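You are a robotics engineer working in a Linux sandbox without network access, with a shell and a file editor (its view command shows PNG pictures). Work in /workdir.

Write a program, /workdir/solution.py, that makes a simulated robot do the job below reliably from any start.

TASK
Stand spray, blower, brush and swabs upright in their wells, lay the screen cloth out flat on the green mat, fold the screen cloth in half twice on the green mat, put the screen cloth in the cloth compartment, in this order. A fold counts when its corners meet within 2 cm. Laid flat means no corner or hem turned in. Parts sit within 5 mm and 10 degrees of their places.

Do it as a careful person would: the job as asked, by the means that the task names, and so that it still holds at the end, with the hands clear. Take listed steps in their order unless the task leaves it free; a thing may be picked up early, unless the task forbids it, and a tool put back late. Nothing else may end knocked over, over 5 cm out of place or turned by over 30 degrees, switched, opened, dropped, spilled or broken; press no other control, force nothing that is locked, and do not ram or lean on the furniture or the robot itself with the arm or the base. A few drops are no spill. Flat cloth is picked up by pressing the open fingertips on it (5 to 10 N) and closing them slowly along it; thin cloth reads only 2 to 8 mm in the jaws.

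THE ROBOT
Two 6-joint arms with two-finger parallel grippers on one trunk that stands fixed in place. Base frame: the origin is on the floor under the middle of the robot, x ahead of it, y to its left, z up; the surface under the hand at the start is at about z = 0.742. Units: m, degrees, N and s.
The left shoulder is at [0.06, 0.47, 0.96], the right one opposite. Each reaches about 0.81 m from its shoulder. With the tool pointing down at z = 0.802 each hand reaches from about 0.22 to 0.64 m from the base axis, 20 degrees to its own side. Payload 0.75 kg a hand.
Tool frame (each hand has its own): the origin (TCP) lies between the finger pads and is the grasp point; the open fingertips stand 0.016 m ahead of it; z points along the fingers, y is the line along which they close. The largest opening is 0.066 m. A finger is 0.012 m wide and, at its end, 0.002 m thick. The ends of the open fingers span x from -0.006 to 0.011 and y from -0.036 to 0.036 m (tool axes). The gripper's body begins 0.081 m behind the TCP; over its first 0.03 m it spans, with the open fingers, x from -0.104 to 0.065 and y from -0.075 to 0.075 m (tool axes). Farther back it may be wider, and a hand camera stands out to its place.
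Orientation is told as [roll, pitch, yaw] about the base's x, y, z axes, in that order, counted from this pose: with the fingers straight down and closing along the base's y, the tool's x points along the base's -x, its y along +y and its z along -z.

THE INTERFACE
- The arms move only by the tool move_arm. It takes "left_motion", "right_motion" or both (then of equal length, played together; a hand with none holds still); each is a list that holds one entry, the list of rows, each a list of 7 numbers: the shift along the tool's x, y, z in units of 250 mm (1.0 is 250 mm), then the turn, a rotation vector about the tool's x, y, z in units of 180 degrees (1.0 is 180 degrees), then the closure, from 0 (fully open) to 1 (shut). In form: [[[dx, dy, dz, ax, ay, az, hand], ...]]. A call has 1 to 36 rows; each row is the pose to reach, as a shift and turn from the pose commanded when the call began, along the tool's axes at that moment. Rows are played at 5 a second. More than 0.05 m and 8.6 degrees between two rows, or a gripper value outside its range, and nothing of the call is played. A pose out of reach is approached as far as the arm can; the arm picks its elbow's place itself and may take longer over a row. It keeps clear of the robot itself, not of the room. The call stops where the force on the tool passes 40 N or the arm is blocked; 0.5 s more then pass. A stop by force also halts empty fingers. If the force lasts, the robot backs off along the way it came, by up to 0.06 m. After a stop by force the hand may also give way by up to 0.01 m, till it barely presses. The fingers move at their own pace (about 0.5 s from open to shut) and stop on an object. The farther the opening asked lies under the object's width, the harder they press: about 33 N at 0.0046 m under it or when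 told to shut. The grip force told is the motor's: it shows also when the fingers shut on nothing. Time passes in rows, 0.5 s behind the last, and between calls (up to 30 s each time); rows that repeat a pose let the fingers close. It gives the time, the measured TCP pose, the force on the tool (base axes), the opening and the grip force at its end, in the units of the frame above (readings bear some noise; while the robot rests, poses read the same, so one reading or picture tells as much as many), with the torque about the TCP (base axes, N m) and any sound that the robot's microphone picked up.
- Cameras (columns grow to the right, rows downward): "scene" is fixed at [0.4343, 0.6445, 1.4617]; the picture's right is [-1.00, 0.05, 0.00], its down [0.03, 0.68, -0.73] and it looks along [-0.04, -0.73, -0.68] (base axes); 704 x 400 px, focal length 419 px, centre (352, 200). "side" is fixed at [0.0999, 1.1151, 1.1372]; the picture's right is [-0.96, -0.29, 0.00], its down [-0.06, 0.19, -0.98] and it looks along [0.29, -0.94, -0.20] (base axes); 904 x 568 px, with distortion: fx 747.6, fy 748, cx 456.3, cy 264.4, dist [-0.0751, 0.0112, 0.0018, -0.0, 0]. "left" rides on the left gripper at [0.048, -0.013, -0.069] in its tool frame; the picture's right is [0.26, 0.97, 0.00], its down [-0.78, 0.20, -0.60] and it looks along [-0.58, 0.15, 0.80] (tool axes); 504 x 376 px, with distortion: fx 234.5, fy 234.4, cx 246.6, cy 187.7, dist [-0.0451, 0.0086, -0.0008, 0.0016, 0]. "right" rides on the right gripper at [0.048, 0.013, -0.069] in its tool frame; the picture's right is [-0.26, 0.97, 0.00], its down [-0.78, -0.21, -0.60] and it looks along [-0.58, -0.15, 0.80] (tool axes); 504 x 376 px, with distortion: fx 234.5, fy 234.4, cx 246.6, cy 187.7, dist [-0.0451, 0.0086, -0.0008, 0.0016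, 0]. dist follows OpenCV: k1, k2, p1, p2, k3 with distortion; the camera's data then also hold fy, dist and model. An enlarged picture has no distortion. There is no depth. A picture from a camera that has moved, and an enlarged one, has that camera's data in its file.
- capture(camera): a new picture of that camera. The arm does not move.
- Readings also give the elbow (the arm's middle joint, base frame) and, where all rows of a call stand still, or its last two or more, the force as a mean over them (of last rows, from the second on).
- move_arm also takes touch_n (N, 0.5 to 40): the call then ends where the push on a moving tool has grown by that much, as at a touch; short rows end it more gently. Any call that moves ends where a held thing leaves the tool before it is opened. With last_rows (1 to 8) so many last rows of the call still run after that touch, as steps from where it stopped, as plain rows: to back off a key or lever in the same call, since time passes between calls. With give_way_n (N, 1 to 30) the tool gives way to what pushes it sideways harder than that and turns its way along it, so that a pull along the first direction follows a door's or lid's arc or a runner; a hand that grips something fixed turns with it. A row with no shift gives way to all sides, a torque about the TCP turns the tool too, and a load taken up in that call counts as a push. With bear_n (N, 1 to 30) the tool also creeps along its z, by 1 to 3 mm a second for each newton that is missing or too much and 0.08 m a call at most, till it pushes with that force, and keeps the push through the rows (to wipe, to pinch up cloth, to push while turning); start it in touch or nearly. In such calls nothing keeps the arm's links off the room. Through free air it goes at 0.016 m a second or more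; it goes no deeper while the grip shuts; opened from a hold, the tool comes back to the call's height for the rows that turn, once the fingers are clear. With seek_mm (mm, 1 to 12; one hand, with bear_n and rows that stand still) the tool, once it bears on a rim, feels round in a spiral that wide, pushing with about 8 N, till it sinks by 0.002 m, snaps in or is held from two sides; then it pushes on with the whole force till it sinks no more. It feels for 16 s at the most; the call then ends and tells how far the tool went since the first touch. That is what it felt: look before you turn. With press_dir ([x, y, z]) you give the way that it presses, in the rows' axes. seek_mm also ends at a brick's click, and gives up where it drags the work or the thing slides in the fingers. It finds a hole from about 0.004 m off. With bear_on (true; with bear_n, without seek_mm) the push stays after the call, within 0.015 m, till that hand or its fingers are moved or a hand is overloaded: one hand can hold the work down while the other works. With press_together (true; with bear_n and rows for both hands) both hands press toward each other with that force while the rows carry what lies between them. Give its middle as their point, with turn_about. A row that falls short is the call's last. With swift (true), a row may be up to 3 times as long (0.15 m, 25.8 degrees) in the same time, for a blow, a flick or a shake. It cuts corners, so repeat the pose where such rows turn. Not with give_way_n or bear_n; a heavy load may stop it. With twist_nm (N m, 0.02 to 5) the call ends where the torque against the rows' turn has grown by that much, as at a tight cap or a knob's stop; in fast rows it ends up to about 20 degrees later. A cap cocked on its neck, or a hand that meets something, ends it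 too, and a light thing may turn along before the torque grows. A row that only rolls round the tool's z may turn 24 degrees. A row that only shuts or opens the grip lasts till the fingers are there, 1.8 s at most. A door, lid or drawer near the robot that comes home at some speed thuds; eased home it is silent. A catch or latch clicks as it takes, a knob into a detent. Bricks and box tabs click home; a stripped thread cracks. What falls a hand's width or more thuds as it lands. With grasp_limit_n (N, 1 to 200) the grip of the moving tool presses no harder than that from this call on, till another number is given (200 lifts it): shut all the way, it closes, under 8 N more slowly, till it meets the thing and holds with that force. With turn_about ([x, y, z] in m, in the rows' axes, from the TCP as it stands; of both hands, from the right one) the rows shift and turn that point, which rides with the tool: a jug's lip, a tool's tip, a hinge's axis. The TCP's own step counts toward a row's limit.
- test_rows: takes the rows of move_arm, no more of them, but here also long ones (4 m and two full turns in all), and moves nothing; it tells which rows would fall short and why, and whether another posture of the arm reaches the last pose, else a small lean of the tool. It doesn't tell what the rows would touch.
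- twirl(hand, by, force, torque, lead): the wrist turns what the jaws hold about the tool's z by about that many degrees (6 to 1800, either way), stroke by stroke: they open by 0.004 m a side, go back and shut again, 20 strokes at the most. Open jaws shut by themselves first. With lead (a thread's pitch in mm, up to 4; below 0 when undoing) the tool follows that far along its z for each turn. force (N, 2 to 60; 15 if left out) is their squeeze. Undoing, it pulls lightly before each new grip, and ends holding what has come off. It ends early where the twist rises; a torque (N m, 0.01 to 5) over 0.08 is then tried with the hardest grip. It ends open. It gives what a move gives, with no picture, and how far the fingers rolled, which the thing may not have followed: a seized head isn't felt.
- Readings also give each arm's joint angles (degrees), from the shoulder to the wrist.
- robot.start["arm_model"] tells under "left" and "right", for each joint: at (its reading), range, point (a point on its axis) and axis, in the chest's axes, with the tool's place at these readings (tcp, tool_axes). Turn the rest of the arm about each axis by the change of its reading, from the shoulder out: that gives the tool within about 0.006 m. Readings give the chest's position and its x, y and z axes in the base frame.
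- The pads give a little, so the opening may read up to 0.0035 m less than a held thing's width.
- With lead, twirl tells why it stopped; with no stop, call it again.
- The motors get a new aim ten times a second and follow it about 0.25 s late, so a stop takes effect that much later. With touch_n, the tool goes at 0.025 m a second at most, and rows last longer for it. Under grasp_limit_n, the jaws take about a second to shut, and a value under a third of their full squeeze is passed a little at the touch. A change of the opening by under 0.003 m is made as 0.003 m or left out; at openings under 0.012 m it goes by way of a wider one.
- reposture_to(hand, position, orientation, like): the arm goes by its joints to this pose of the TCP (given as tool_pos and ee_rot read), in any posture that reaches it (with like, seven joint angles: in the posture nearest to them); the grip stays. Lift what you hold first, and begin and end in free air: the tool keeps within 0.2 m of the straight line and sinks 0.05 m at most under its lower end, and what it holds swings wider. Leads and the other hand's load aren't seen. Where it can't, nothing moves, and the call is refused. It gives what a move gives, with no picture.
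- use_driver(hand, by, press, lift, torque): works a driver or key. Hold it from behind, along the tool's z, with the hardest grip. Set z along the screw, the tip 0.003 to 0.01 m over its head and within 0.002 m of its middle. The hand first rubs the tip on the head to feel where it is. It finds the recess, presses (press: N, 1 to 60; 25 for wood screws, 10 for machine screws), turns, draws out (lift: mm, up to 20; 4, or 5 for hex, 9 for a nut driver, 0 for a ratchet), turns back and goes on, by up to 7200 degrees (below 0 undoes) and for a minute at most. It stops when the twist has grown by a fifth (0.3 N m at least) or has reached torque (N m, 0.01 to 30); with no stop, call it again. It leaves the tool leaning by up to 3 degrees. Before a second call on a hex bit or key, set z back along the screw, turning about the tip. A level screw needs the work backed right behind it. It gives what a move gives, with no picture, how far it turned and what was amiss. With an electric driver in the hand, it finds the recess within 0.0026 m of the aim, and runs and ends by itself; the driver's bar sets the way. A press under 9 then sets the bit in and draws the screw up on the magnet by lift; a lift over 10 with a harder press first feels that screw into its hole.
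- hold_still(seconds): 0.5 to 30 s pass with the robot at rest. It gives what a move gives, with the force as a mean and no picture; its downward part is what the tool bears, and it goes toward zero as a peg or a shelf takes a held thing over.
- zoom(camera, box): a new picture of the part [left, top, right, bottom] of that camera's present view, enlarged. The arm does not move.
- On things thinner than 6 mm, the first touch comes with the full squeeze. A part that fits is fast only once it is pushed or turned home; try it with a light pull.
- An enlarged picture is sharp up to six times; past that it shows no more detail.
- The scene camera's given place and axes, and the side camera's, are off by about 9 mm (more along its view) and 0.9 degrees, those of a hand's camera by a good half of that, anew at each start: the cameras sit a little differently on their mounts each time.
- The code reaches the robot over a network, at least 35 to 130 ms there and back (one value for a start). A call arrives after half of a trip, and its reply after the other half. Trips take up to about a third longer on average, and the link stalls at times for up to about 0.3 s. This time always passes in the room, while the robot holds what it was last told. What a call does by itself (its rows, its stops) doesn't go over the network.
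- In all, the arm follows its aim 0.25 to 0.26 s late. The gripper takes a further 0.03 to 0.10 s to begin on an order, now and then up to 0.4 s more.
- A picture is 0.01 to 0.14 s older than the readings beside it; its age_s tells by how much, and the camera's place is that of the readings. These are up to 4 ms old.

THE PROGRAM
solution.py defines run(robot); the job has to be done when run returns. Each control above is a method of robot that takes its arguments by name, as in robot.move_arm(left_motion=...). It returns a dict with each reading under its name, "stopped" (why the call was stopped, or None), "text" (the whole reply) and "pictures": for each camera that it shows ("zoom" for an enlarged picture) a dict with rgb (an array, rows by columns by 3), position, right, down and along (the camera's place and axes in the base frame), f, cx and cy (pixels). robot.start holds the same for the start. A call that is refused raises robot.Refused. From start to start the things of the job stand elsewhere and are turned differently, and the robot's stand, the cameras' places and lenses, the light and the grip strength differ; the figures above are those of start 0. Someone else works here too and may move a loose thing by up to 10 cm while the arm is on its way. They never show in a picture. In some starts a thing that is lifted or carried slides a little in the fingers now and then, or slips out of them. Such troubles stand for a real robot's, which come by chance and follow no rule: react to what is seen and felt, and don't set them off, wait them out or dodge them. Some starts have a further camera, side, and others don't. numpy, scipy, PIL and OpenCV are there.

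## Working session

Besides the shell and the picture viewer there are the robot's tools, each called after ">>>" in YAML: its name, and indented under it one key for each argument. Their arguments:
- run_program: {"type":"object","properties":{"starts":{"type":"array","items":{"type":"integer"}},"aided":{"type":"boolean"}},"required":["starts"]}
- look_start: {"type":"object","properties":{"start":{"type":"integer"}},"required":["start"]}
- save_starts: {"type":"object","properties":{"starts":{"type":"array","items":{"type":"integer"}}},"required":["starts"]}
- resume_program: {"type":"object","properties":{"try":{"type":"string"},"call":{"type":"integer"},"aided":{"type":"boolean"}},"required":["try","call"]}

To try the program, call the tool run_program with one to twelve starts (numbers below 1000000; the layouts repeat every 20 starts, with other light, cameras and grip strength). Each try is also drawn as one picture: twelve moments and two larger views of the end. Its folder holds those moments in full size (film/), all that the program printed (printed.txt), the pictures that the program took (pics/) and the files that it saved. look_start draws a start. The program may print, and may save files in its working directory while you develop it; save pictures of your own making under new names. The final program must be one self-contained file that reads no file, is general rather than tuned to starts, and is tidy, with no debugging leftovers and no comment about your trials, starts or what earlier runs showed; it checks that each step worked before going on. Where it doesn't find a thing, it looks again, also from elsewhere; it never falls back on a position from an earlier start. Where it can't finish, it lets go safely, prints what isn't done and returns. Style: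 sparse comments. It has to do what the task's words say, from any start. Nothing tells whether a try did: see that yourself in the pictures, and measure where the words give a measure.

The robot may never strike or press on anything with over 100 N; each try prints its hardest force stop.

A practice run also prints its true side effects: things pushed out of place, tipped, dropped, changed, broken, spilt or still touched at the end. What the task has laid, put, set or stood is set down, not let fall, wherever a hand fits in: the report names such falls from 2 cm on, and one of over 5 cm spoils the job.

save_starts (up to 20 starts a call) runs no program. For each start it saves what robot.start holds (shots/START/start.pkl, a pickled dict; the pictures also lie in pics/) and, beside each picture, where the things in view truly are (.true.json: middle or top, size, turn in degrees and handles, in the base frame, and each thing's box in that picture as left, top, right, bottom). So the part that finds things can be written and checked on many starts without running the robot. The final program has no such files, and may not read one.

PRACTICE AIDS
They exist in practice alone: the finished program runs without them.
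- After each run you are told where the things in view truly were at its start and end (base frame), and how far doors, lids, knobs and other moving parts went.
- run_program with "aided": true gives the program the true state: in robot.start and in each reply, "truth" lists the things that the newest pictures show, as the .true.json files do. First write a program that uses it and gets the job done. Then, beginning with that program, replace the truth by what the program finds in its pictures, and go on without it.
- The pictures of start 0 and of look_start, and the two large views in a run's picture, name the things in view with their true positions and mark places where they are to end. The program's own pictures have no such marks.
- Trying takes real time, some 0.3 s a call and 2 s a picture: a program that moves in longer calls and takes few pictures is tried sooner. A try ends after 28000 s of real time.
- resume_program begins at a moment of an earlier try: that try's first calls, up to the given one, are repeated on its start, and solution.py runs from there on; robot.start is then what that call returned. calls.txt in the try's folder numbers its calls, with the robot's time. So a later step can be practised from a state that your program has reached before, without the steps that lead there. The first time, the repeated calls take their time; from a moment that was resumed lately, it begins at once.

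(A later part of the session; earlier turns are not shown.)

```bash
cd /workdir; cat src/e_sheet.py src/g_fingers.py
```

```text
# ---------------------------------------------------------------- seeing the cloth

CLOTH = 0.294
CLOTH_Z = MAT_Z + 0.001
# How far outside the hem its outline is seen.
HALO = 0.0025
CLEAN = 1.0
# A pinch leaves a crease that would turn a corner up, so it is made this far along a hem, and just inside it.
DEEP = 0.0445
INSET = 0.0175


def yellowness(view):
    """Above 0.5 on the cloth, in its shadows and its sheen too."""
    _, red, blue = view.colours(0.6)
    hue, logs = (red > -0.05) & (red < 0.6), view.logs(0.6)
    chroma, sure = np.exp(logs[0]) - np.exp(logs[2]), hue & (red - blue > 1.0)
    level = np.median(chroma[sure]) if sure.sum() > 50 else np.inf
    return hue * np.maximum((red - blue) / 2.0, 1.2 * chroma / level).clip(0, 1)


class Hold:
    """A place on the cloth's outline, with the way into the cloth."""

    def __init__(self, point, inward=None, flaw=0.0):
        self.point, self.inward, self.flaw = point, inward, flaw

    def spots(self, toward=None):
        return [] if self.inward is None else [(0.0, self.point + 0.007 * self.inward, self.inward)]


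class Vertex:
    """A convex bend of the cloth's outline, with the two edges that leave it."""

    def __init__(self, outline, index):
        self.tip = outline[index]
        self.edges, anchors, runs = [], [], []
        for way in (-1, 1):
            points = outline[(index + way * np.arange(4, len(outline) // 2)) % len(outline)]
            middle = points[:16].mean(0)
            along = np.linalg.svd(points[:16] - middle)[2][0]
            along *= np.sign(along @ (middle - self.tip))
            reach = (points - self.tip) @ along
            astray = abs((points - middle) @ left_of(along)) > 0.004 + 0.1 * reach
            self.edges.append(along)
            anchors.append(middle)
            runs.append(reach[np.argmax(np.r_[astray[1:], True])])
        self.inward = unit(sum(self.edges))
        self.angle = np.degrees(np.arccos(np.clip(self.edges[0] @ self.edges[1], -1, 1)))
        normals = left_of(np.array(self.edges))
        self.normals = normals * np.sign(normals @ self.inward)[:, None]
        self.point = self.tip
        if 50 < self.angle < 130:
            self.point = np.linalg.solve(self.normals, (self.normals * anchors).sum(1))
        self.blunt = norm(self.point - self.tip)
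        self.flaw = abs(self.angle - 90) / 25 + self.blunt / 0.025 + max(0.0, 1 - min(runs) / 0.09)

    def spots(self, toward=None):
        """Places to pinch, as (cost, middle, way of closing); the best closes across the way to the other hand."""
        return [(0.0 if toward is None else 4 * abs(edge @ unit(toward)), self.point + DEEP * edge + INSET * normal, edge)
                for edge, normal in zip(self.edges, self.normals)]


class Sheet:
    """The cloth's outline on the table."""

    def __init__(self, grid, mask, z):
        cells = max(cv2.findContours(mask.astype(np.uint8), cv2.RETR_EXTERNAL, cv2.CHAIN_APPROX_NONE)[0], key=len)
        rough = gaussian_filter(grid.points(cells[:, 0]), (1.2, 0), mode="wrap")
        rough = np.vstack([rough, rough[:1]])
        length = np.r_[0, np.cumsum(norm(np.diff(rough, axis=0)))]
        outline = np.stack([np.interp(np.arange(0, length[-1], 0.002), length, c) for c in rough.T], -1)
        area = (left_of(outline) * np.roll(outline, -1, 0)).sum() / 2
        self.grid, self.mask, self.z = grid, mask, z
        self.outline, self.area = outline[::1 if area > 0 else -1], abs(area)
        self.centre = grid.xy[mask].mean(0)
        self.box = Rectangle.around(self.outline)
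        before = self.outline - np.roll(self.outline, 10, 0)
        after = np.roll(before, -10, 0)
        bend = np.degrees(np.arctan2((left_of(before) * after).sum(1), (before * after).sum(1)))
        self.bend, self.normals = bend, left_of(unit(np.roll(self.outline, -4, 0) - np.roll(self.outline, 4, 0)))
        peaks = (bend > 28) & (bend == np.max([np.roll(bend, k) for k in range(-10, 11)], 0))
        self.vertices = [Vertex(self.outline, k) for k in np.flatnonzero(peaks)]

    def nearest(self, point):
        return min(self.vertices, key=lambda v: norm(v.point - point))

    def holds(self, clear=0.045):
        """The clean corners, and places on smooth stretches of the outline."""
        smooth = (abs(self.bend) < 20) & self.covers(self.outline + 0.032 * self.normals)
        for vertex in self.vertices:
            smooth &= norm(self.outline - vertex.tip) > (clear if vertex.angle < 130 else 0.7 * clear)
        return [v for v in self.vertices if v.flaw < CLEAN] + [
            Hold(self.outline[k], self.normals[k], CLEAN + abs(self.bend[k]) / 40) for k in np.flatnonzero(smooth)[::5]]

    def covers(self, points):
        return sample(np.float32(self.mask), self.grid.cells(points), 0) > 0.5

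    def shift_in(self, view, spot, reach):
        """How far the outline near a spot lies from where it was, by a closer view."""
        near = (norm(self.outline - spot) < 0.07) & view.shows(np.c_[self.outline, np.full(len(self.outline), self.z)])
        tries = np.mgrid[-reach:reach + 1e-4:0.001, -reach:reach + 1e-4:0.001].reshape(2, -1).T
        yellow = cv2.GaussianBlur(np.float32(yellowness(view) > 0.5), (0, 0), 1.5)
        inner, outer = (self.outline[near] + tries[:, None] + step * self.normals[near] for step in (0.0025, -0.0025))
        inner, outer = (sample(yellow, view.project(np.dstack([xy, np.full(xy.shape[:2], self.z)])), 0) for xy in (inner, outer))
        rating = (inner - outer).sum(1) / (near.sum() + 3) - 0.12 * norm(tries) / reach
        log("shift", tries[rating.argmax()], round(rating.max(), 2), near.sum())
        if rating.max() < 0.22:
            raise Lost
        return tries[rating.argmax()]

    def gap_to(self, points):
        return norm(np.asarray(points)[..., None, :] - self.outline).min(-1)

    def corners(self):
        """Where straight lines through its sides meet, as [near, far][right, left]; or None."""
        local, half, lines = self.box.local(self.outline), self.box.size / 2, []
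        for axis, sign in itertools.product((0, 1), (-1, 1)):
            side = local[(sign * local[:, axis] > half[axis] - 0.03) & (abs(local[:, 1 - axis]) < half[1 - axis] - 0.032)]
            if len(side) < 20:
                return None
            slope, offset = np.polyfit(side[:, 1 - axis], side[:, axis], 1)
            lines.append(np.r_[np.roll([1, -slope], axis), offset])
        return self.box.point([[np.linalg.solve([a[:2], b[:2]], [a[2], b[2]]) for b in lines[2:]] for a in lines[:2]])

    def misfit(self, depth, width):
        """How far it is from a full rectangle of this size along x and y: by its sides' lengths, and by their bends."""
        corners = self.corners()
        if corners is None:
            return np.inf, np.inf
        ring = corners.reshape(4, 2)[[0, 2, 3, 1]]
        lengths = norm(np.roll(ring, -1, 0) - ring) - 2 * HALO - (depth, width, depth, width)
        rim = np.linspace(ring, np.roll(ring, -1, 0), 100).reshape(-1, 2)
        gaps = norm(rim[:, None] - self.outline)
        return abs(lengths).max(), max(gaps.min(0).max(), gaps.min(1).max())


def sheet_in(views, z):
    """The cloth where all hand cameras that see a place show it, or None. The scene camera fills in the rest."""
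    grid = Raster((0.12, -0.75), (0.85, 0.55), 0.0015)
    points = np.dstack([grid.xy, np.full(grid.shape, z)])[::3, ::3]
    yellow = np.array([grid.warp(view, yellowness(view), z) > 0.5 for view in views])
    shown = np.array([cv2.resize(view.shows(points).astype(np.uint8), grid.shape[::-1]) > 0 for view in views[:-1]])
    mask = np.where(shown.any(0), (yellow[:-1] | ~shown).all(0), yellow.any(0))
    parts = blobs(morph(mask, cv2.MORPH_CLOSE, 5), 1000)
    return Sheet(grid, parts[0], z) if parts else None


def see_cloth(rig, around, sides=HANDS, distance=0.48, z=CLOTH_Z):
    """Looks at the cloth with these hands, and again from elsewhere if it is not where it was thought."""
    for elsewhere in ((0.38, 0.15), (0.45, -0.15), (0.42, -0.4), (0.55, 0.2), (0.42, 0.0)):
        rig.lift(*sides, height=0.9)
        rig.move(speed=0.22, closures=dict.fromkeys(sides, 0.0),
                 **{side: rig.vantage(side, at(around, z), distance) for side in sides})
        region = at(around, z) + 0.25 * np.array(list(itertools.product((-1, 1), (-1, 1), (0,))))
        views = [rig.look(side) for side in sides] + [rig.look_at("scene", region, 1.0)]
        sheet = sheet_in(views, z)
        if sheet and norm(sheet.centre - around) < 0.13:
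            sheet.views = views
            return sheet
        around = sheet.centre if sheet else np.array(elsewhere)
    raise GiveUp("the cloth was not found")
# ---------------------------------------------------------------- taking and putting down cloth

PINCH = 0.043
PINCH_FORCE = 7
EMPTY = 0.0006
SIGN = {"left": 1, "right": -1}

Grip = namedtuple("Grip", "cost pose way")


def other_than(side):
    return HANDS[side == "left"]


def tipped(point, axes):
    """The pose with the fingertips at this point."""
    return point - TIP * axes[:, 2], axes


def pitched(pose, way, degrees):
    """The pose turned about its fingertips, so that they point more to this way."""
    return tipped(tip_of(pose), rotation(np.radians(-degrees) * at(left_of(way), 0)) @ pose[1])


class Fingers:
    """The two hands as they take, carry and put down cloth."""

    def __init__(self, rig, obstacles):
        self.rig, self.arms, self.obstacles = rig, rig.arms, obstacles
        self.misses = 0

    def holding(self):
        return [side for side in HANDS if self.arms[side].closure > 0.9]

    def tip(self, side):
        return tip_of(self.arms[side].pose)

    def pose(self, side, point, yaw):
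        pose = self.arms[side].reach(point, yaw, ahead=TIP)
        if pose is None:
            raise Lost
        return pose

    def grips(self, side, spots, keys=(), swings=(0, 20, -20)):
        """Grips at these spots from which the keys, as (point, turn), can be reached; the best first."""
        arm, grips = self.arms[side], []
        for (cost, middle, way), swing, turn in itertools.product(spots, swings, (90, -90)):
            closing = bearing(way) + swing
            pose = arm.level(at(middle, CLOTH_Z), closing + turn)
            if pose is None or middle[0] < 0.262 or room([pose, raised(pose, 0.05)], PINCH, self.obstacles) < 0.006:
                continue
            route = [pose, arm.reach(pose[0] + 0.12 * UP, closing + turn)]
            route += [arm.reach(key, closing + turn + more, ahead=TIP) for key, more in keys]
            if all(route):
                rolls = np.array([wrap(arm.yaw(step) - arm.outward(step[0])) for step in route])
                if abs(np.diff(rolls)).max() < 170:
                    grips.append(Grip(cost + abs(swing) / 10 + lean_of(pose) / 20 + abs(rolls).max() / 120, pose, towards(closing)))
        return sorted(grips, key=lambda grip: grip.cost)

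    def approach(self, sheet, poses, opening, height, reach=0.01):
        """Checks from close by where the cloth is, and brings the open fingers down to this height over the poses."""
        rig, over = self.rig, {side: self.arms[side].above(pose, 0.12) for side, pose in poses.items()}
        closures = dict.fromkeys(poses, 1 - opening / JAW)
        if rig.move(speed=0.22, closures=closures, **over):
            rig.park(*poses)
            if rig.move(speed=0.22, closures=closures, **over):
                raise Lost
        if sheet:
            poses = {side: (pose[0] + at(sheet.shift_in(rig.look(side), tip_of(pose)[:2], reach), 0), pose[1])
                     for side, pose in poses.items()}
        stopped = rig.move(speed=0.14, **{side: raised(pose, height + 0.02) for side, pose in poses.items()})
        rig.settle(*poses, within=0.0015)
        log("  settled", [(s, ((a.pose[0] - a.goal[0]) * 1000).round(1), np.degrees(a.joints - a.wanted).round(1), a.aim_known) for s, a in self.arms.items() if s in poses])
        if stopped or any(norm(self.arms[side].pose[0] - self.arms[side].goal[0]) > 0.008 for side in poses):
            raise Lost
        rig.move(speed=0.06, relax=False, **{side: raised(pose, height) for side, pose in poses.items()})

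    def pinch(self, sheet, grips, opening=PINCH, height=0.002, tries=3):
        """Presses the open fingertips on the cloth and closes them. A hand that misses tries again farther in."""
        self.misses += 1
        for attempt in range(tries):
            self.approach(sheet, {side: (grip.pose[0] + at(grip.way, 0) * 0.004 * attempt, grip.pose[1])
                                  for side, grip in grips.items()}, opening, height, 0.03 if attempt else 0.01)
            for side in grips:
                self.rig.press(side, PINCH_FORCE, bear_on=True)
            for side in grips:
                for rows in (6, 2, 2):
                    if not self.rig.press(side, PINCH_FORCE, 0.0, rows=rows):
                        break
            goals = {side: self.arms[side].goal for side in grips}
            for lift in (0.004, 0.018):
                self.rig.move(speed=0.06, **{side: raised(goal, lift) for side, goal in goals.items()})
            log("pinched", [(side, self.arms[side].gap) for side in grips])
            grips = {side: grip for side, grip in grips.items() if self.arms[side].gap < EMPTY}
            if not grips:
                self.misses = 0
                return
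        raise Lost

    def scoop(self, sheet, edge, way, opening=0.036):
        """Takes all layers at an edge with the right hand: one finger stays on them while the other sweeps in."""
        arm = self.arms["right"]
        pose = arm.level(at(edge + way * (opening / 2 - 0.006), CLOTH_Z), bearing(way) - 90)
        if pose is None:
            raise Lost
        self.approach(sheet, {"right": pitched(pose, way, 3)}, opening, 0.002)
        if self.rub({"right": way * opening / 2}, np.linspace(opening, 0, 9)[1:], PINCH_FORCE):
            self.rig.press("right", PINCH_FORCE, 0.0, rows=2)
        self.carry(0.06, right=[raised(arm.goal, 0.004), raised(arm.goal, 0.014)])
        log("scooped", arm.gap, (self.tip("right")[:2] - edge) @ way)

    def carry(self, speed, **routes):
        stopped = self.rig.move(speed=speed, **routes)
        if stopped or any(self.arms[side].gap < EMPTY for side in routes):
            raise Lost

    def rub(self, shifts, openings, force):
        """Presses each hand on the mat and slides it by its shift, through these openings. Gives the reason of a stop."""
        plans = {}
        for side, shift in shifts.items():
            arm = self.arms[side]
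            self.rig.press(side, force, bear_on=True)
            plans[side] = [(arm.inverse(arm.aim[0] + at(shift, 0) * row / len(openings), arm.aim[1], arm.wanted), 1 - opening / JAW)
                           for row, opening in enumerate(openings, 1)]
        aside = {"press_dir": (-UP @ arm.aim[1]).tolist()} if len(shifts) == 1 else {}
        stopped = self.rig.send(plans, bear_n=force, **aside)
        for side in shifts:
            arm = self.arms[side]
            arm.aim = (at(arm.aim[0], arm.forward(arm.joints)[0][2]), arm.aim[1])
            arm.goal, arm.wanted, arm.aim_known = arm.pose, arm.joints, False
        return stopped

    def release(self, *sides, opening=0.03):
        if sides:
            self.rig.jaws(dict.fromkeys(sides, opening), rows=3)
            self.rig.lift(*sides)

    def put_down(self):
        """Lays down whatever still hangs from a hand, and lifts both hands clear."""
        self.release(*[side for side in self.holding() if self.arms[side].gap < EMPTY])
        sides = self.holding()
        high = [side for side in sides if self.tip(side)[2] > MAT_Z + 0.04]
        if len(sides) == 1 and high:
            self.rig.park(other_than(sides[0]))
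        routes = {side: self.arms[side].reach(np.array([0.45, SIGN[side] * 0.12 - 0.05, MAT_Z + 0.015]),
                                              self.arms[side].yaw(self.arms[side].goal), ahead=TIP) for side in high}
        if routes and all(routes.values()):
            self.rig.move(**routes)
        self.release(*sides)
        self.rig.lift(*HANDS)
```

```bash
cd /workdir; cat src/i_folds.py src/z_run.py
```

```text
# ---------------------------------------------------------------- folding and stowing the cloth

HALF = CLOTH / 2
ROUNDS = 30
# How far the sides of a flat cloth may be off in length and in straightness.
FLAT = (0.012, 0.0105)
CLOTH_STEPS = ["lay the cloth out flat", "fold it once", "fold it a second time", "put it in its compartment"]
FOLD = [(0.0, 0.157), (0.07, 0.147), (0.02, 0.122), (-0.087, 0.04), (-0.127, 0.012)]
# In a thinner grip only one of the two layers is pleated, and it comes down so far ahead of the other.
TWO_PLEATS = 0.0043
LAG = 0.019
# In a thicker grip the lower layer is held by its very edge only.
ROLLED_UP = 0.0075
TOP_PINCH = 0.037
# The fingertips' y from the case's middle, their height and their pitch as the packet is drawn over the wall.
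OVER_THE_WALL = [(0.21, 0.035, 20), (0.15, 0.05, 20), (0.09, 0.052, 20), (0.03, 0.04, 20)]


class Folder(Spreader):
    """Spreads the cloth, folds it from far to near and from right to left, and draws it into the case."""

    def __init__(self, fingers, mat, packer):
        super().__init__(fingers, mat)
        self.packer, self.done, self.tolerance, self.fold = packer, 0, np.array(FLAT), Lay(mat, FOLD)

    def lies_as(self, sheet, depth, width, within):
        """Whether the cloth lies on the mat, about square to it, as a rectangle of this size."""
        log("misfit", depth, width, np.round(sheet.misfit(depth, width), 4), round(sheet.box.yaw, 1))
        return ((np.array(sheet.misfit(depth, width)) < within).all() and abs(sheet.box.yaw) < 15
                and (abs(self.mat.local(sheet.outline)) < self.mat.size / 2 + HALO).all())

    def fold_first(self, sheet):
        """Pinches the cloth up at the middles of its sides, so that it hangs doubled, and lays it down so."""
        options, turn = {}, self.fold.frame.yaw - sheet.box.yaw
        for side, (near, far) in zip(HANDS[::-1], sheet.corners().swapaxes(0, 1)):
            middle = (near + far) / 2 - SIGN[side] * 0.014 * sheet.box.axes[1]
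            options[side] = self.fingers.grips(side, [(0, middle, unit(far - near))], (), (0,))
        grips = self.pair_up(options, turn, self.fold)
        if grips is None:
            return self.step(sheet)
        self.fingers.pinch(sheet, grips, 0.04, tries=1)
        self.done = 2
        self.hang_and_lay(turn, self.fold)

    def fold_second(self, strip):
        """Scoops up the right end and carries it over onto the left one, where it unrolls ahead of the fingers."""
        fingers, (start, end) = self.fingers, strip.corners().mean(0)
        way = unit(end - start)
        self.rig.park("left")
        fingers.scoop(strip, start + HALO * way, way)
        if self.rig.arms["right"].gap > ROLLED_UP:
            raise Lost
        self.done, self.around, self.trail = 3, end - HALF / 2 * way, unit([1, 1])
        tip, yaw, uneven = fingers.tip("right")[:2], bearing(way) - 90, self.rig.arms["right"].gap < TWO_PLEATS
        inset = (tip - start) @ way
        length = norm(end - start) - 2 * inset - (LAG if uneven else 0.002)
        note("scooped", self.rig, pts=around(at(tip, 0.76), 0.09))
        arc = [at(tip + (way * length + 0.005 * left_of(way)) * (1 - np.cos(angle)) / 2, MAT_Z + 0.018 + 0.062 * np.sin(angle))
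               for angle in np.radians([25, 50, 75, 100, 125, 150, 180])]
        fingers.carry(0.1, right=[fingers.pose("right", point, yaw) for point in arc])
        self.rig.jaws({"right": 0.022}, rows=3)
        self.rig.move(speed=0.08, right=[fingers.pose("right", arc[-1] + at(way * (inset + far), high), yaw)
                                         for far, high in ((0.004, 0.01), (0.034, 0.08))])
        note("flipped", self.rig, pts=around(at(self.around, 0.75), 0.1))
        if uneven:
            self.draw_top(end, way, 0.021 * way - 0.007 * left_of(way))

    def draw_top(self, end, way, shift):
        """Pinches up the top layer alone near the packet's open end, moves it, and rubs the pleat open again."""
        fingers = self.fingers
        grips = fingers.grips("right", [(0, end - 0.062 * way - 0.024 * left_of(way), way)], (), (0,))
        if grips:
            fingers.pinch(None, {"right": grips[0]}, TOP_PINCH, 0.008)
            note("pinched", self.rig, pts=around(at(self.around, 0.75), 0.1))
            moved, yaw = fingers.tip("right") + at(shift, 0), bearing(way) - 90
            fingers.carry(0.05, right=[fingers.pose("right", point, yaw) for point in (moved, at(moved, MAT_Z + 0.008))])
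            note("moved", self.rig, pts=around(at(self.around, 0.75), 0.1))
            fingers.rub({"right": 0 * way}, np.linspace(0, TOP_PINCH + 0.004, 8)[1:], 4)
            self.rig.lift("right")
            note("evened", self.rig, pts=around(at(self.around, 0.75), 0.1))

    def stow(self, packet):
        """Scoops the packet up by its fold and draws it low over the case's wall. Gives whether it lies inside."""
        fingers, packer = self.fingers, self.packer
        packer.find_case()
        fingers.obstacles = packer.obstacles(None)
        case, (start, end) = packer.case, packet.corners().mean(0)
        way = unit(end - start)
        fingers.scoop(packet, start + HALO * way, way)
        last = HALF / 2 - 0.007 - (end - fingers.tip("right")[:2]) @ way
        note("scooped", self.rig, pts=around(fingers.tip("right"), 0.1))
        self.around, self.trail = case.point(COMPARTMENT), None
        fingers.carry(0.08, right=[tipped(at(case.point([COMPARTMENT[0], y]), FLOOR_Z + height), facing(case.yaw + 90, pitch, -90))
                                   for y, height, pitch in OVER_THE_WALL + [(last, 0.03, 10), (last, 0.018, 10)]])
        note("inside", self.rig, pts=around(at(self.around, 0.76), 0.1))
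        fingers.release("right", opening=0.035)
        view = packer.find_case()
        packet = sheet_in([view, self.rig.look("scene")], FLOOR_Z + 0.007)
        packer.confirm(view)
        if packet is None:
            return False
        packet.views = [view, view]
        note("stowed", self.rig, packet)
        log("off", packer.case.local(packet.box.centre) - COMPARTMENT, packet.box.yaw - packer.case.yaw, packet.misfit(HALF, HALF))
        return (abs(packer.case.local(packet.outline) - COMPARTMENT).max() < COMPARTMENT_SIZE / 2
                and abs(packet.box.size - HALF).max() < 0.025)

    def work(self):
        for _ in range(ROUNDS):
            sheet = self.look()
            with contextlib.suppress(Lost):
                if self.done == 3 and self.lies_as(sheet, HALF, HALF, 0.03):
                    if self.stow(sheet):
                        return
                elif self.done == 2 and self.lies_as(sheet, HALF, CLOTH, 0.025):
                    self.fold_second(sheet)
                elif self.lies_as(sheet, CLOTH, CLOTH, self.tolerance):
                    self.done = 1
                    self.fold_first(sheet)
                else:
                    self.done = 0
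                    if max(sheet.misfit(CLOTH, CLOTH)) < 0.03:
                        self.tolerance = np.minimum(self.tolerance + 0.002, 1.5 * np.array(FLAT))
                    self.step(sheet)
            self.fingers.put_down()
        raise GiveUp("the cloth could not be folded")
# ---------------------------------------------------------------- the job

def withdraw(rig):
    rig.lift(*HANDS, height=TRAVEL_Z)
    rig.park()


def run(robot):
    rig, items, packer, folder = Rig(robot), kit(), None, None
    try:
        mat = calibrate(rig)
        packer = Packer(rig, mat, items)
        packer.find_case()
        for item in items:
            packer.pack(item)
        packer.heap = packer.heap[:0]
        withdraw(rig)
        folder = Folder(Fingers(rig, packer.obstacles(None)), mat, packer)
        folder.work()
        print("The kit is packed.")
    except Exception as trouble:
        log(traceback.format_exc())
        undone = [f"stand the {item.name} in its well" for item in items if not item.packed]
        undone += CLOTH_STEPS[folder.done if folder else 0:]
        print(f"Stopped: {str(trouble) or type(trouble).__name__}. Not done: {', '.join(undone)}.")
        if packer and packer.held:
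            packer.set_down(packer.loose()[0])
        elif folder:
            folder.fingers.put_down()
    withdraw(rig)
```

```bash
cd /workdir; cat src/h_spread.py
```

```text
# ---------------------------------------------------------------- spreading the cloth

# The fingertips' x from the mat's middle and their height as the cloth hangs and as it is laid.
# It touches down on a shallow slope, so that its lower end trails and is not folded under.
AWAY = [(-0.1, 0.3), (-0.2, 0.262), (-0.06, 0.185), (0.085, 0.05), (0.115, 0.012)]
HOME = [(0.07, 0.285), (0.16, 0.25), (0.075, 0.203), (-0.06, 0.07)]
HOME_END = -0.1


def spans_hem(*holds):
    """Whether two holds are corners that lie a whole hem apart."""
    return all(isinstance(hold, Vertex) for hold in holds) and -0.02 < norm(holds[0].point - holds[1].point) - CLOTH < 0.016


class Lay:
    """The way of both hands as they hang the cloth up between them and lay it on the mat."""

    def __init__(self, mat, steps, y=0.022):
        self.frame, self.steps = Rectangle(mat.point([0, y]), mat.yaw, mat.size), steps
        self.way = unit(self.frame.axes[0] * (steps[-1][0] - steps[1][0]))

    def points(self, side, span):
        return [at(self.frame.point([x, SIGN[side] * span / 2]), MAT_Z + height) for x, height in self.steps]

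    def poses(self, arm, yaw, span):
        """The poses of one hand, with the yaw nearest to this one that it can have in them all."""
        for change in sorted(range(-180, 180, 15), key=abs):
            poses = [arm.reach(point, yaw + change, ahead=TIP) for point in self.points(arm.side, span)]
            if all(poses):
                return poses
        raise Lost


class Spreader:
    """Works the cloth out of its heap until it lies flat on the mat."""

    def __init__(self, fingers, mat):
        self.fingers, self.rig, self.mat = fingers, fingers.rig, mat
        self.around, self.trail, self.just_set, self.lays = mat.point([-0.1, 0.22]), None, False, 0
        self.away, self.home = Lay(mat, AWAY, -mat.centre[1]), Lay(mat, HOME)

    def look(self):
        sheet = see_cloth(self.rig, self.around, [side for side in HANDS if side not in self.fingers.holding()])
        self.around = sheet.centre
        note("look", self.rig, sheet)
        return sheet

    def hanging(self, side):
        """How far the cloth hangs down from this hand, as the other hand sees it from low down."""
        rig, tip, watcher = self.rig, self.fingers.tip(side), self.rig.arms[other_than(side)]
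        out = watcher.outward(tip)
        rig.move(speed=0.22, **{watcher.side: (at(watcher.shoulder[:2] + 0.32 * towards(out), 0.86), facing(out, 28))})
        view, (aside, drop) = rig.look(watcher.side), np.mgrid[-0.08:0.08:0.003, 0.1:0.38:0.003]
        points = tip + aside[..., None] * at(towards(out + 90), 0) - drop[..., None] * UP
        parts = blobs(sample(yellowness(view), view.project(points), 0) > 0.5, 30)
        length = drop[parts[0]].max() + 0.005 if parts else 0.2
        log("hanging", round(length, 3), "true", round(tip[2] - true_corners(rig)[:, 2].min(), 3))
        return np.clip(length, 0.2, 0.365)

    def track(self, side, length=0.37):
        """The fingertips' places as one hand hangs the cloth up and draws it out."""
        top, end = np.array([0.45, -0.13 * SIGN[side]]), np.array([0.33, 0.305 * SIGN[side]])
        steps = (0, 0.41), (0, min(0.41, length + 0.012)), (0.33, length - 0.06), (0.93, 0.035), (1, 0.016)
        return [at(top + (end - top) * part, MAT_Z + height) for part, height in steps]

    def draw_out(self, sheet, corner):
        """Hangs the cloth up by a corner, or else by its middle, and draws it out. Gives whether it could."""
        if corner:
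            spots, inward = corner.spots(), corner.inward
        else:
            depth = cv2.distanceTransform(sheet.mask.astype(np.uint8), cv2.DIST_L2, 3)
            middle = sheet.grid.xy[np.unravel_index(depth.argmax(), depth.shape)]
            spots, inward = [(0, middle, way) for way in towards(np.arange(0, 180, 30)).T], None
        spot, choices = spots[0][1], []
        for side in HANDS:
            track = self.track(side)
            turn = 0 if inward is None else wrap(bearing(track[0] - track[-1]) - bearing(inward))
            keys = [(at(spot, 0.9), 0), (at((spot + track[0][:2]) / 2, 1.1), turn / 2)] + [(key, turn) for key in track]
            choices += [(side, grip, keys) for grip in self.fingers.grips(side, spots, keys)]
        if not choices:
            return False
        fingers, (side, grip, keys) = self.fingers, min(choices, key=lambda choice: choice[1].cost)
        self.lays = 0
        self.rig.park(other_than(side))
        fingers.pinch(sheet if corner else None, {side: grip}, height=0.002 if corner else 0.012)
        yaw = self.rig.arms[side].yaw(grip.pose)
        route, yaw = [fingers.pose(side, key, yaw + turn) for key, turn in keys[:3]], yaw + keys[-1][1]
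        for _ in range(2):
            self.around, self.trail = self.mat.point([-0.05, 0.12]), None
            fingers.carry(0.19, **{side: route})
            length = self.hanging(side)
            track = self.track(side, length)
            fingers.carry(0.17, **{side: [fingers.pose(side, key, yaw) for key in track[1:]]})
            self.trail = unit((track[0] - track[-1])[:2])
            self.around = track[-1][:2] + 0.6 * length * self.trail
            if length < 1.12 * CLOTH or self.widen(side):
                break
            self.rig.park(other_than(side))
            route = [fingers.pose(side, key, yaw) for key in (at(self.around, 1.1), track[0])]
        return True

    def swing(self, poses, turn, lay):
        """The routes that lift both hands from these poses, take them round by the turn and on through the lay."""
        half, routes = (tip_of(poses["left"]) - tip_of(poses["right"])) / 2, {}
        for side, arm in self.rig.arms.items():
            lifted = arm.above(poses[side], 0.06)
            rest = lay.poses(arm, arm.yaw(lifted) + turn, 2 * norm(half))
            position, axes = arm.line(lifted, rest[0], 2)[0]
            bulge = SIGN[side] * (1 - np.cos(np.radians(turn / 2))) * yawed(turn / 2) @ half
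            routes[side] = [lifted, arm.reach(position + bulge, arm.yaw((position, axes))) or (position, axes)] + rest
        return routes

    def pair_up(self, options, turn, lay):
        """The best grips with which the arms stay apart, or None. A hand without options keeps its hold."""
        arms = self.rig.arms
        for pair in sorted(itertools.product(*options.values()), key=lambda pair: sum(grip.cost for grip in pair))[:10]:
            grips = dict(zip(options, pair))
            poses = {side: grips[side].pose if side in grips else arm.goal for side, arm in arms.items()}
            with contextlib.suppress(Lost):
                routes = {side: [arms[side].above(poses[side], 0.12 * (side in grips)), poses[side]] + route
                          for side, route in self.swing(poses, turn, lay).items()}
                if self.rig.gaps(self.rig.paths(routes, 0.4)).min() > 0.006:
                    return grips
        return None

    def plan_lay(self, left, right, lay, held=None):
        """The cost, the grips and the turn that bring two holds on the cloth side by side; or None."""
        line = left.point - right.point
        turn, options = wrap(lay.frame.yaw + 90 - bearing(line)), {}
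        for side, spots in ("left", left.spots(-line)), ("right", right.spots(line)):
            if side != held:
                keys = [(point, turn) for point in lay.points(side, norm(line) - INSET)]
                options[side] = line[1] > -0.05 and self.fingers.grips(side, spots, keys)
                if not options[side]:
                    return None
        grips = self.pair_up(options, turn, lay)
        return grips and (abs(turn) / 60 + sum(grip.cost for grip in grips.values()), grips, turn)

    def hang_and_lay(self, turn, lay):
        """Hangs what both hands hold up between them at the first step, pulls it taut and carries it through the others."""
        fingers, arms = self.fingers, self.rig.arms
        self.around, self.trail = lay.frame.point([-0.02, 0]), None
        span = norm(fingers.tip("left") - fingers.tip("right"))
        routes = self.swing({side: arm.goal for side, arm in arms.items()}, turn, lay)
        fingers.carry(0.17, **{side: route[:3] for side, route in routes.items()})
        for _ in range(2):
            self.rig.press("right", 2, rows=15, way=-at(lay.frame.axes[1], 0))
            span, before = norm(fingers.tip("left") - fingers.tip("right")) - 0.002, span
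            if span < before + 0.035:
                break
        log("span", span, [arm.gap for arm in arms.values()])
        note("hung", self.rig)
        routes = {side: lay.poses(arms[side], arms[side].yaw(route[-1]), span) for side, route in routes.items()}
        fingers.carry(0.17, **{side: route[1:2] for side, route in routes.items()})
        fingers.carry(0.14, **{side: route[2:] for side, route in routes.items()})
        self.trail = -lay.way

    def set_flat(self):
        """Ends a lay towards the robot: the hem is set down pointing ahead, and the pleats are pulled open."""
        frame, way, routes = self.home.frame, self.home.way, {}
        for side, arm in self.rig.arms.items():
            spot = frame.point([HOME_END, frame.local(tip_of(arm.goal))[1]])
            axes = facing(frame.yaw + 90 + 180 * round((arm.yaw(arm.goal) - frame.yaw - 90) / 180))
            for pitch in range(30, -1, -3):
                routes[side] = [pitched(tipped(at(spot - way * back, MAT_Z + height), axes), way, degrees)
                                for back, height, degrees in ((0, 0.037, pitch), (0.02, 0.009, pitch), (0.02, 0.006, -4))]
                if all(map(arm.can, routes[side])):
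                    break
            else:
                raise Lost
        self.fingers.carry(0.07, **routes)
        self.fingers.rub({side: 0.065 * way + 0.009 * SIGN[side] * frame.axes[1] for side in HANDS},
                         np.minimum(np.arange(1, 11) / 5, 1) * PINCH, 4)
        self.just_set = True

    def pull_straight(self, sheet):
        """Slides the far corners out until the sides have their full length. Gives whether they were slack."""
        axes, poses, shifts = self.home.frame.axes, {}, {}
        near, far = ({side: sheet.nearest(sheet.centre + 0.2 * (way * axes[0] + SIGN[side] * axes[1])) for side in HANDS}
                     for way in (-1, 1))
        hem = near["left"].point - near["right"].point
        ahead = -left_of(unit(hem))
        slack = {side: near[side].point + (CLOTH + 2 * HALO) * ahead - far[side].point for side in HANDS}
        log("slack", norm(hem), slack)
        if abs(norm(hem) - CLOTH) > 0.02 or not 0.012 < max(map(norm, slack.values())) < 0.1:
            return False
        for side, arm in self.rig.arms.items():
            spot, shifts[side] = far[side].tip + 0.035 * unit(sheet.centre - far[side].tip), slack[side] + 0.012 * ahead
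            end = arm.level(at(spot + shifts[side], CLOTH_Z), arm.outward(spot))
            if end is None:
                return False
            poses[side] = tipped(at(spot, CLOTH_Z), end[1])
        self.fingers.approach(None, poses, 0.015, 0.002)
        self.fingers.rub(shifts, [0.015] * 10, 3)
        return True

    def lag(self, sheet, point):
        """How far a point lies from the end that hung lowest. That end is a true corner, and not a fold."""
        return np.inf if self.trail is None else (sheet.outline @ self.trail).max() - point @ self.trail

    def lay_by_best(self, sheet, pairs, held=None):
        """Lays the cloth by the best of these pairs of holds, given as (cost, left one, right one)."""
        def plans():
            for cost, left, right in sorted(pairs, key=lambda pair: pair[0])[:60]:
                last = spans_hem(left, right) and (sheet.centre - right.point) @ left_of(left.point - right.point) < 0
                lay = self.home if last else self.away
                plan = self.plan_lay(left, right, lay, held)
                if plan:
                    log("  plan", round(cost + plan[0], 2), round(cost, 2), [(type(h).__name__, h.point, round(float(h.flaw), 2)) for h in (left, right)], "turn", round(plan[2]), last)
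                    yield cost + plan[0], *plan[1:], lay

        plan = min(itertools.islice(plans(), 6), key=lambda plan: plan[0], default=None)
        if plan is None:
            return False
        _, grips, turn, lay = plan
        self.fingers.pinch(sheet, grips)
        self.hang_and_lay(turn, lay)
        self.lays = self.lays + 1 if lay is self.away and not held else 0
        if lay is self.home:
            self.set_flat()
        return True

    def lay_by_hem(self, sheet, least=0.53):
        """Lays the cloth by two holds that seem to lie on one hem, if there are such and it is spread at least so far."""
        spread, pairs = sheet.area / CLOTH ** 2, []
        for left, right in itertools.permutations(sheet.holds() if spread > least else (), 2):
            line, ends = left.point - right.point, [hold for hold in (left, right) if isinstance(hold, Vertex)]
            if not (spans_hem(left, right) if len(ends) == 2 else 0.17 < norm(line) < CLOTH - 0.03 and self.lays < 3):
                continue
            trailing = any(self.lag(sheet, hold.point) < 0.065 for hold in (ends if spread > 0.68 else (left, right)))
            if trailing or spread > 0.76:
                sag = sheet.gap_to(np.linspace(left.point, right.point, 12)[2:-2]).max()
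                if sag < 0.03:
                    cost = 2 * (left.flaw + right.flaw) + sag / 0.012 + abs(CLOTH - norm(line)) / 0.04 - trailing
                    pairs.append((cost, left, right))
        return self.lay_by_best(sheet, pairs)

    def widen(self, held):
        """With a corner in hand, lays the cloth by a hem near the opposite corner, which bares a whole hem."""
        sheet, anchor = self.look(), Hold(self.fingers.tip(held)[:2])
        reach = norm(sheet.outline - anchor.point)
        log("widen", held, reach.max())
        pairs = []
        for hold in sheet.holds(0.015) if reach.max() > 1.06 * CLOTH else ():
            way = hold.point - sheet.outline[reach.argmax()]
            if abs(norm(way) - 0.095) < 0.035 and isinstance(hold, Hold):
                cost = abs(norm(way) - 0.09) / 0.02 + 2 * hold.flaw - norm(hold.point - anchor.point) / 0.03
                pairs.append((cost, *(anchor, hold)[::SIGN[held]]))
        if not self.lay_by_best(sheet, pairs, held):
            return False
        self.fingers.release(*HANDS)
        self.lay_by_hem(self.look(), 0.42)
        return True

    def step(self, sheet):
        """One move that brings the cloth nearer to lying flat. After misses it tries other holds."""
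        misses, just_set, self.just_set = self.fingers.misses, self.just_set, False
        if just_set and sheet.area > 0.76 * CLOTH ** 2 and self.pull_straight(sheet):
            return
        if misses < 2 and self.lay_by_hem(sheet):
            return
        if self.trail is None:
            corners = [(v.flaw - 4 * norm(v.point - sheet.centre), v) for v in sheet.vertices if v.flaw < CLEAN]
        else:
            corners = [(v.flaw + self.lag(sheet, v.tip) / 0.025, v) for v in sheet.vertices if self.lag(sheet, v.tip) < 0.06]
        corners = [v for _, v in sorted(corners, key=lambda corner: corner[0])][max(0, misses - 1):]
        log("draw", self.trail, misses, [(v.point, round(v.flaw, 2)) for v in corners])
        any(self.draw_out(sheet, corner) for corner in corners + [None])
```

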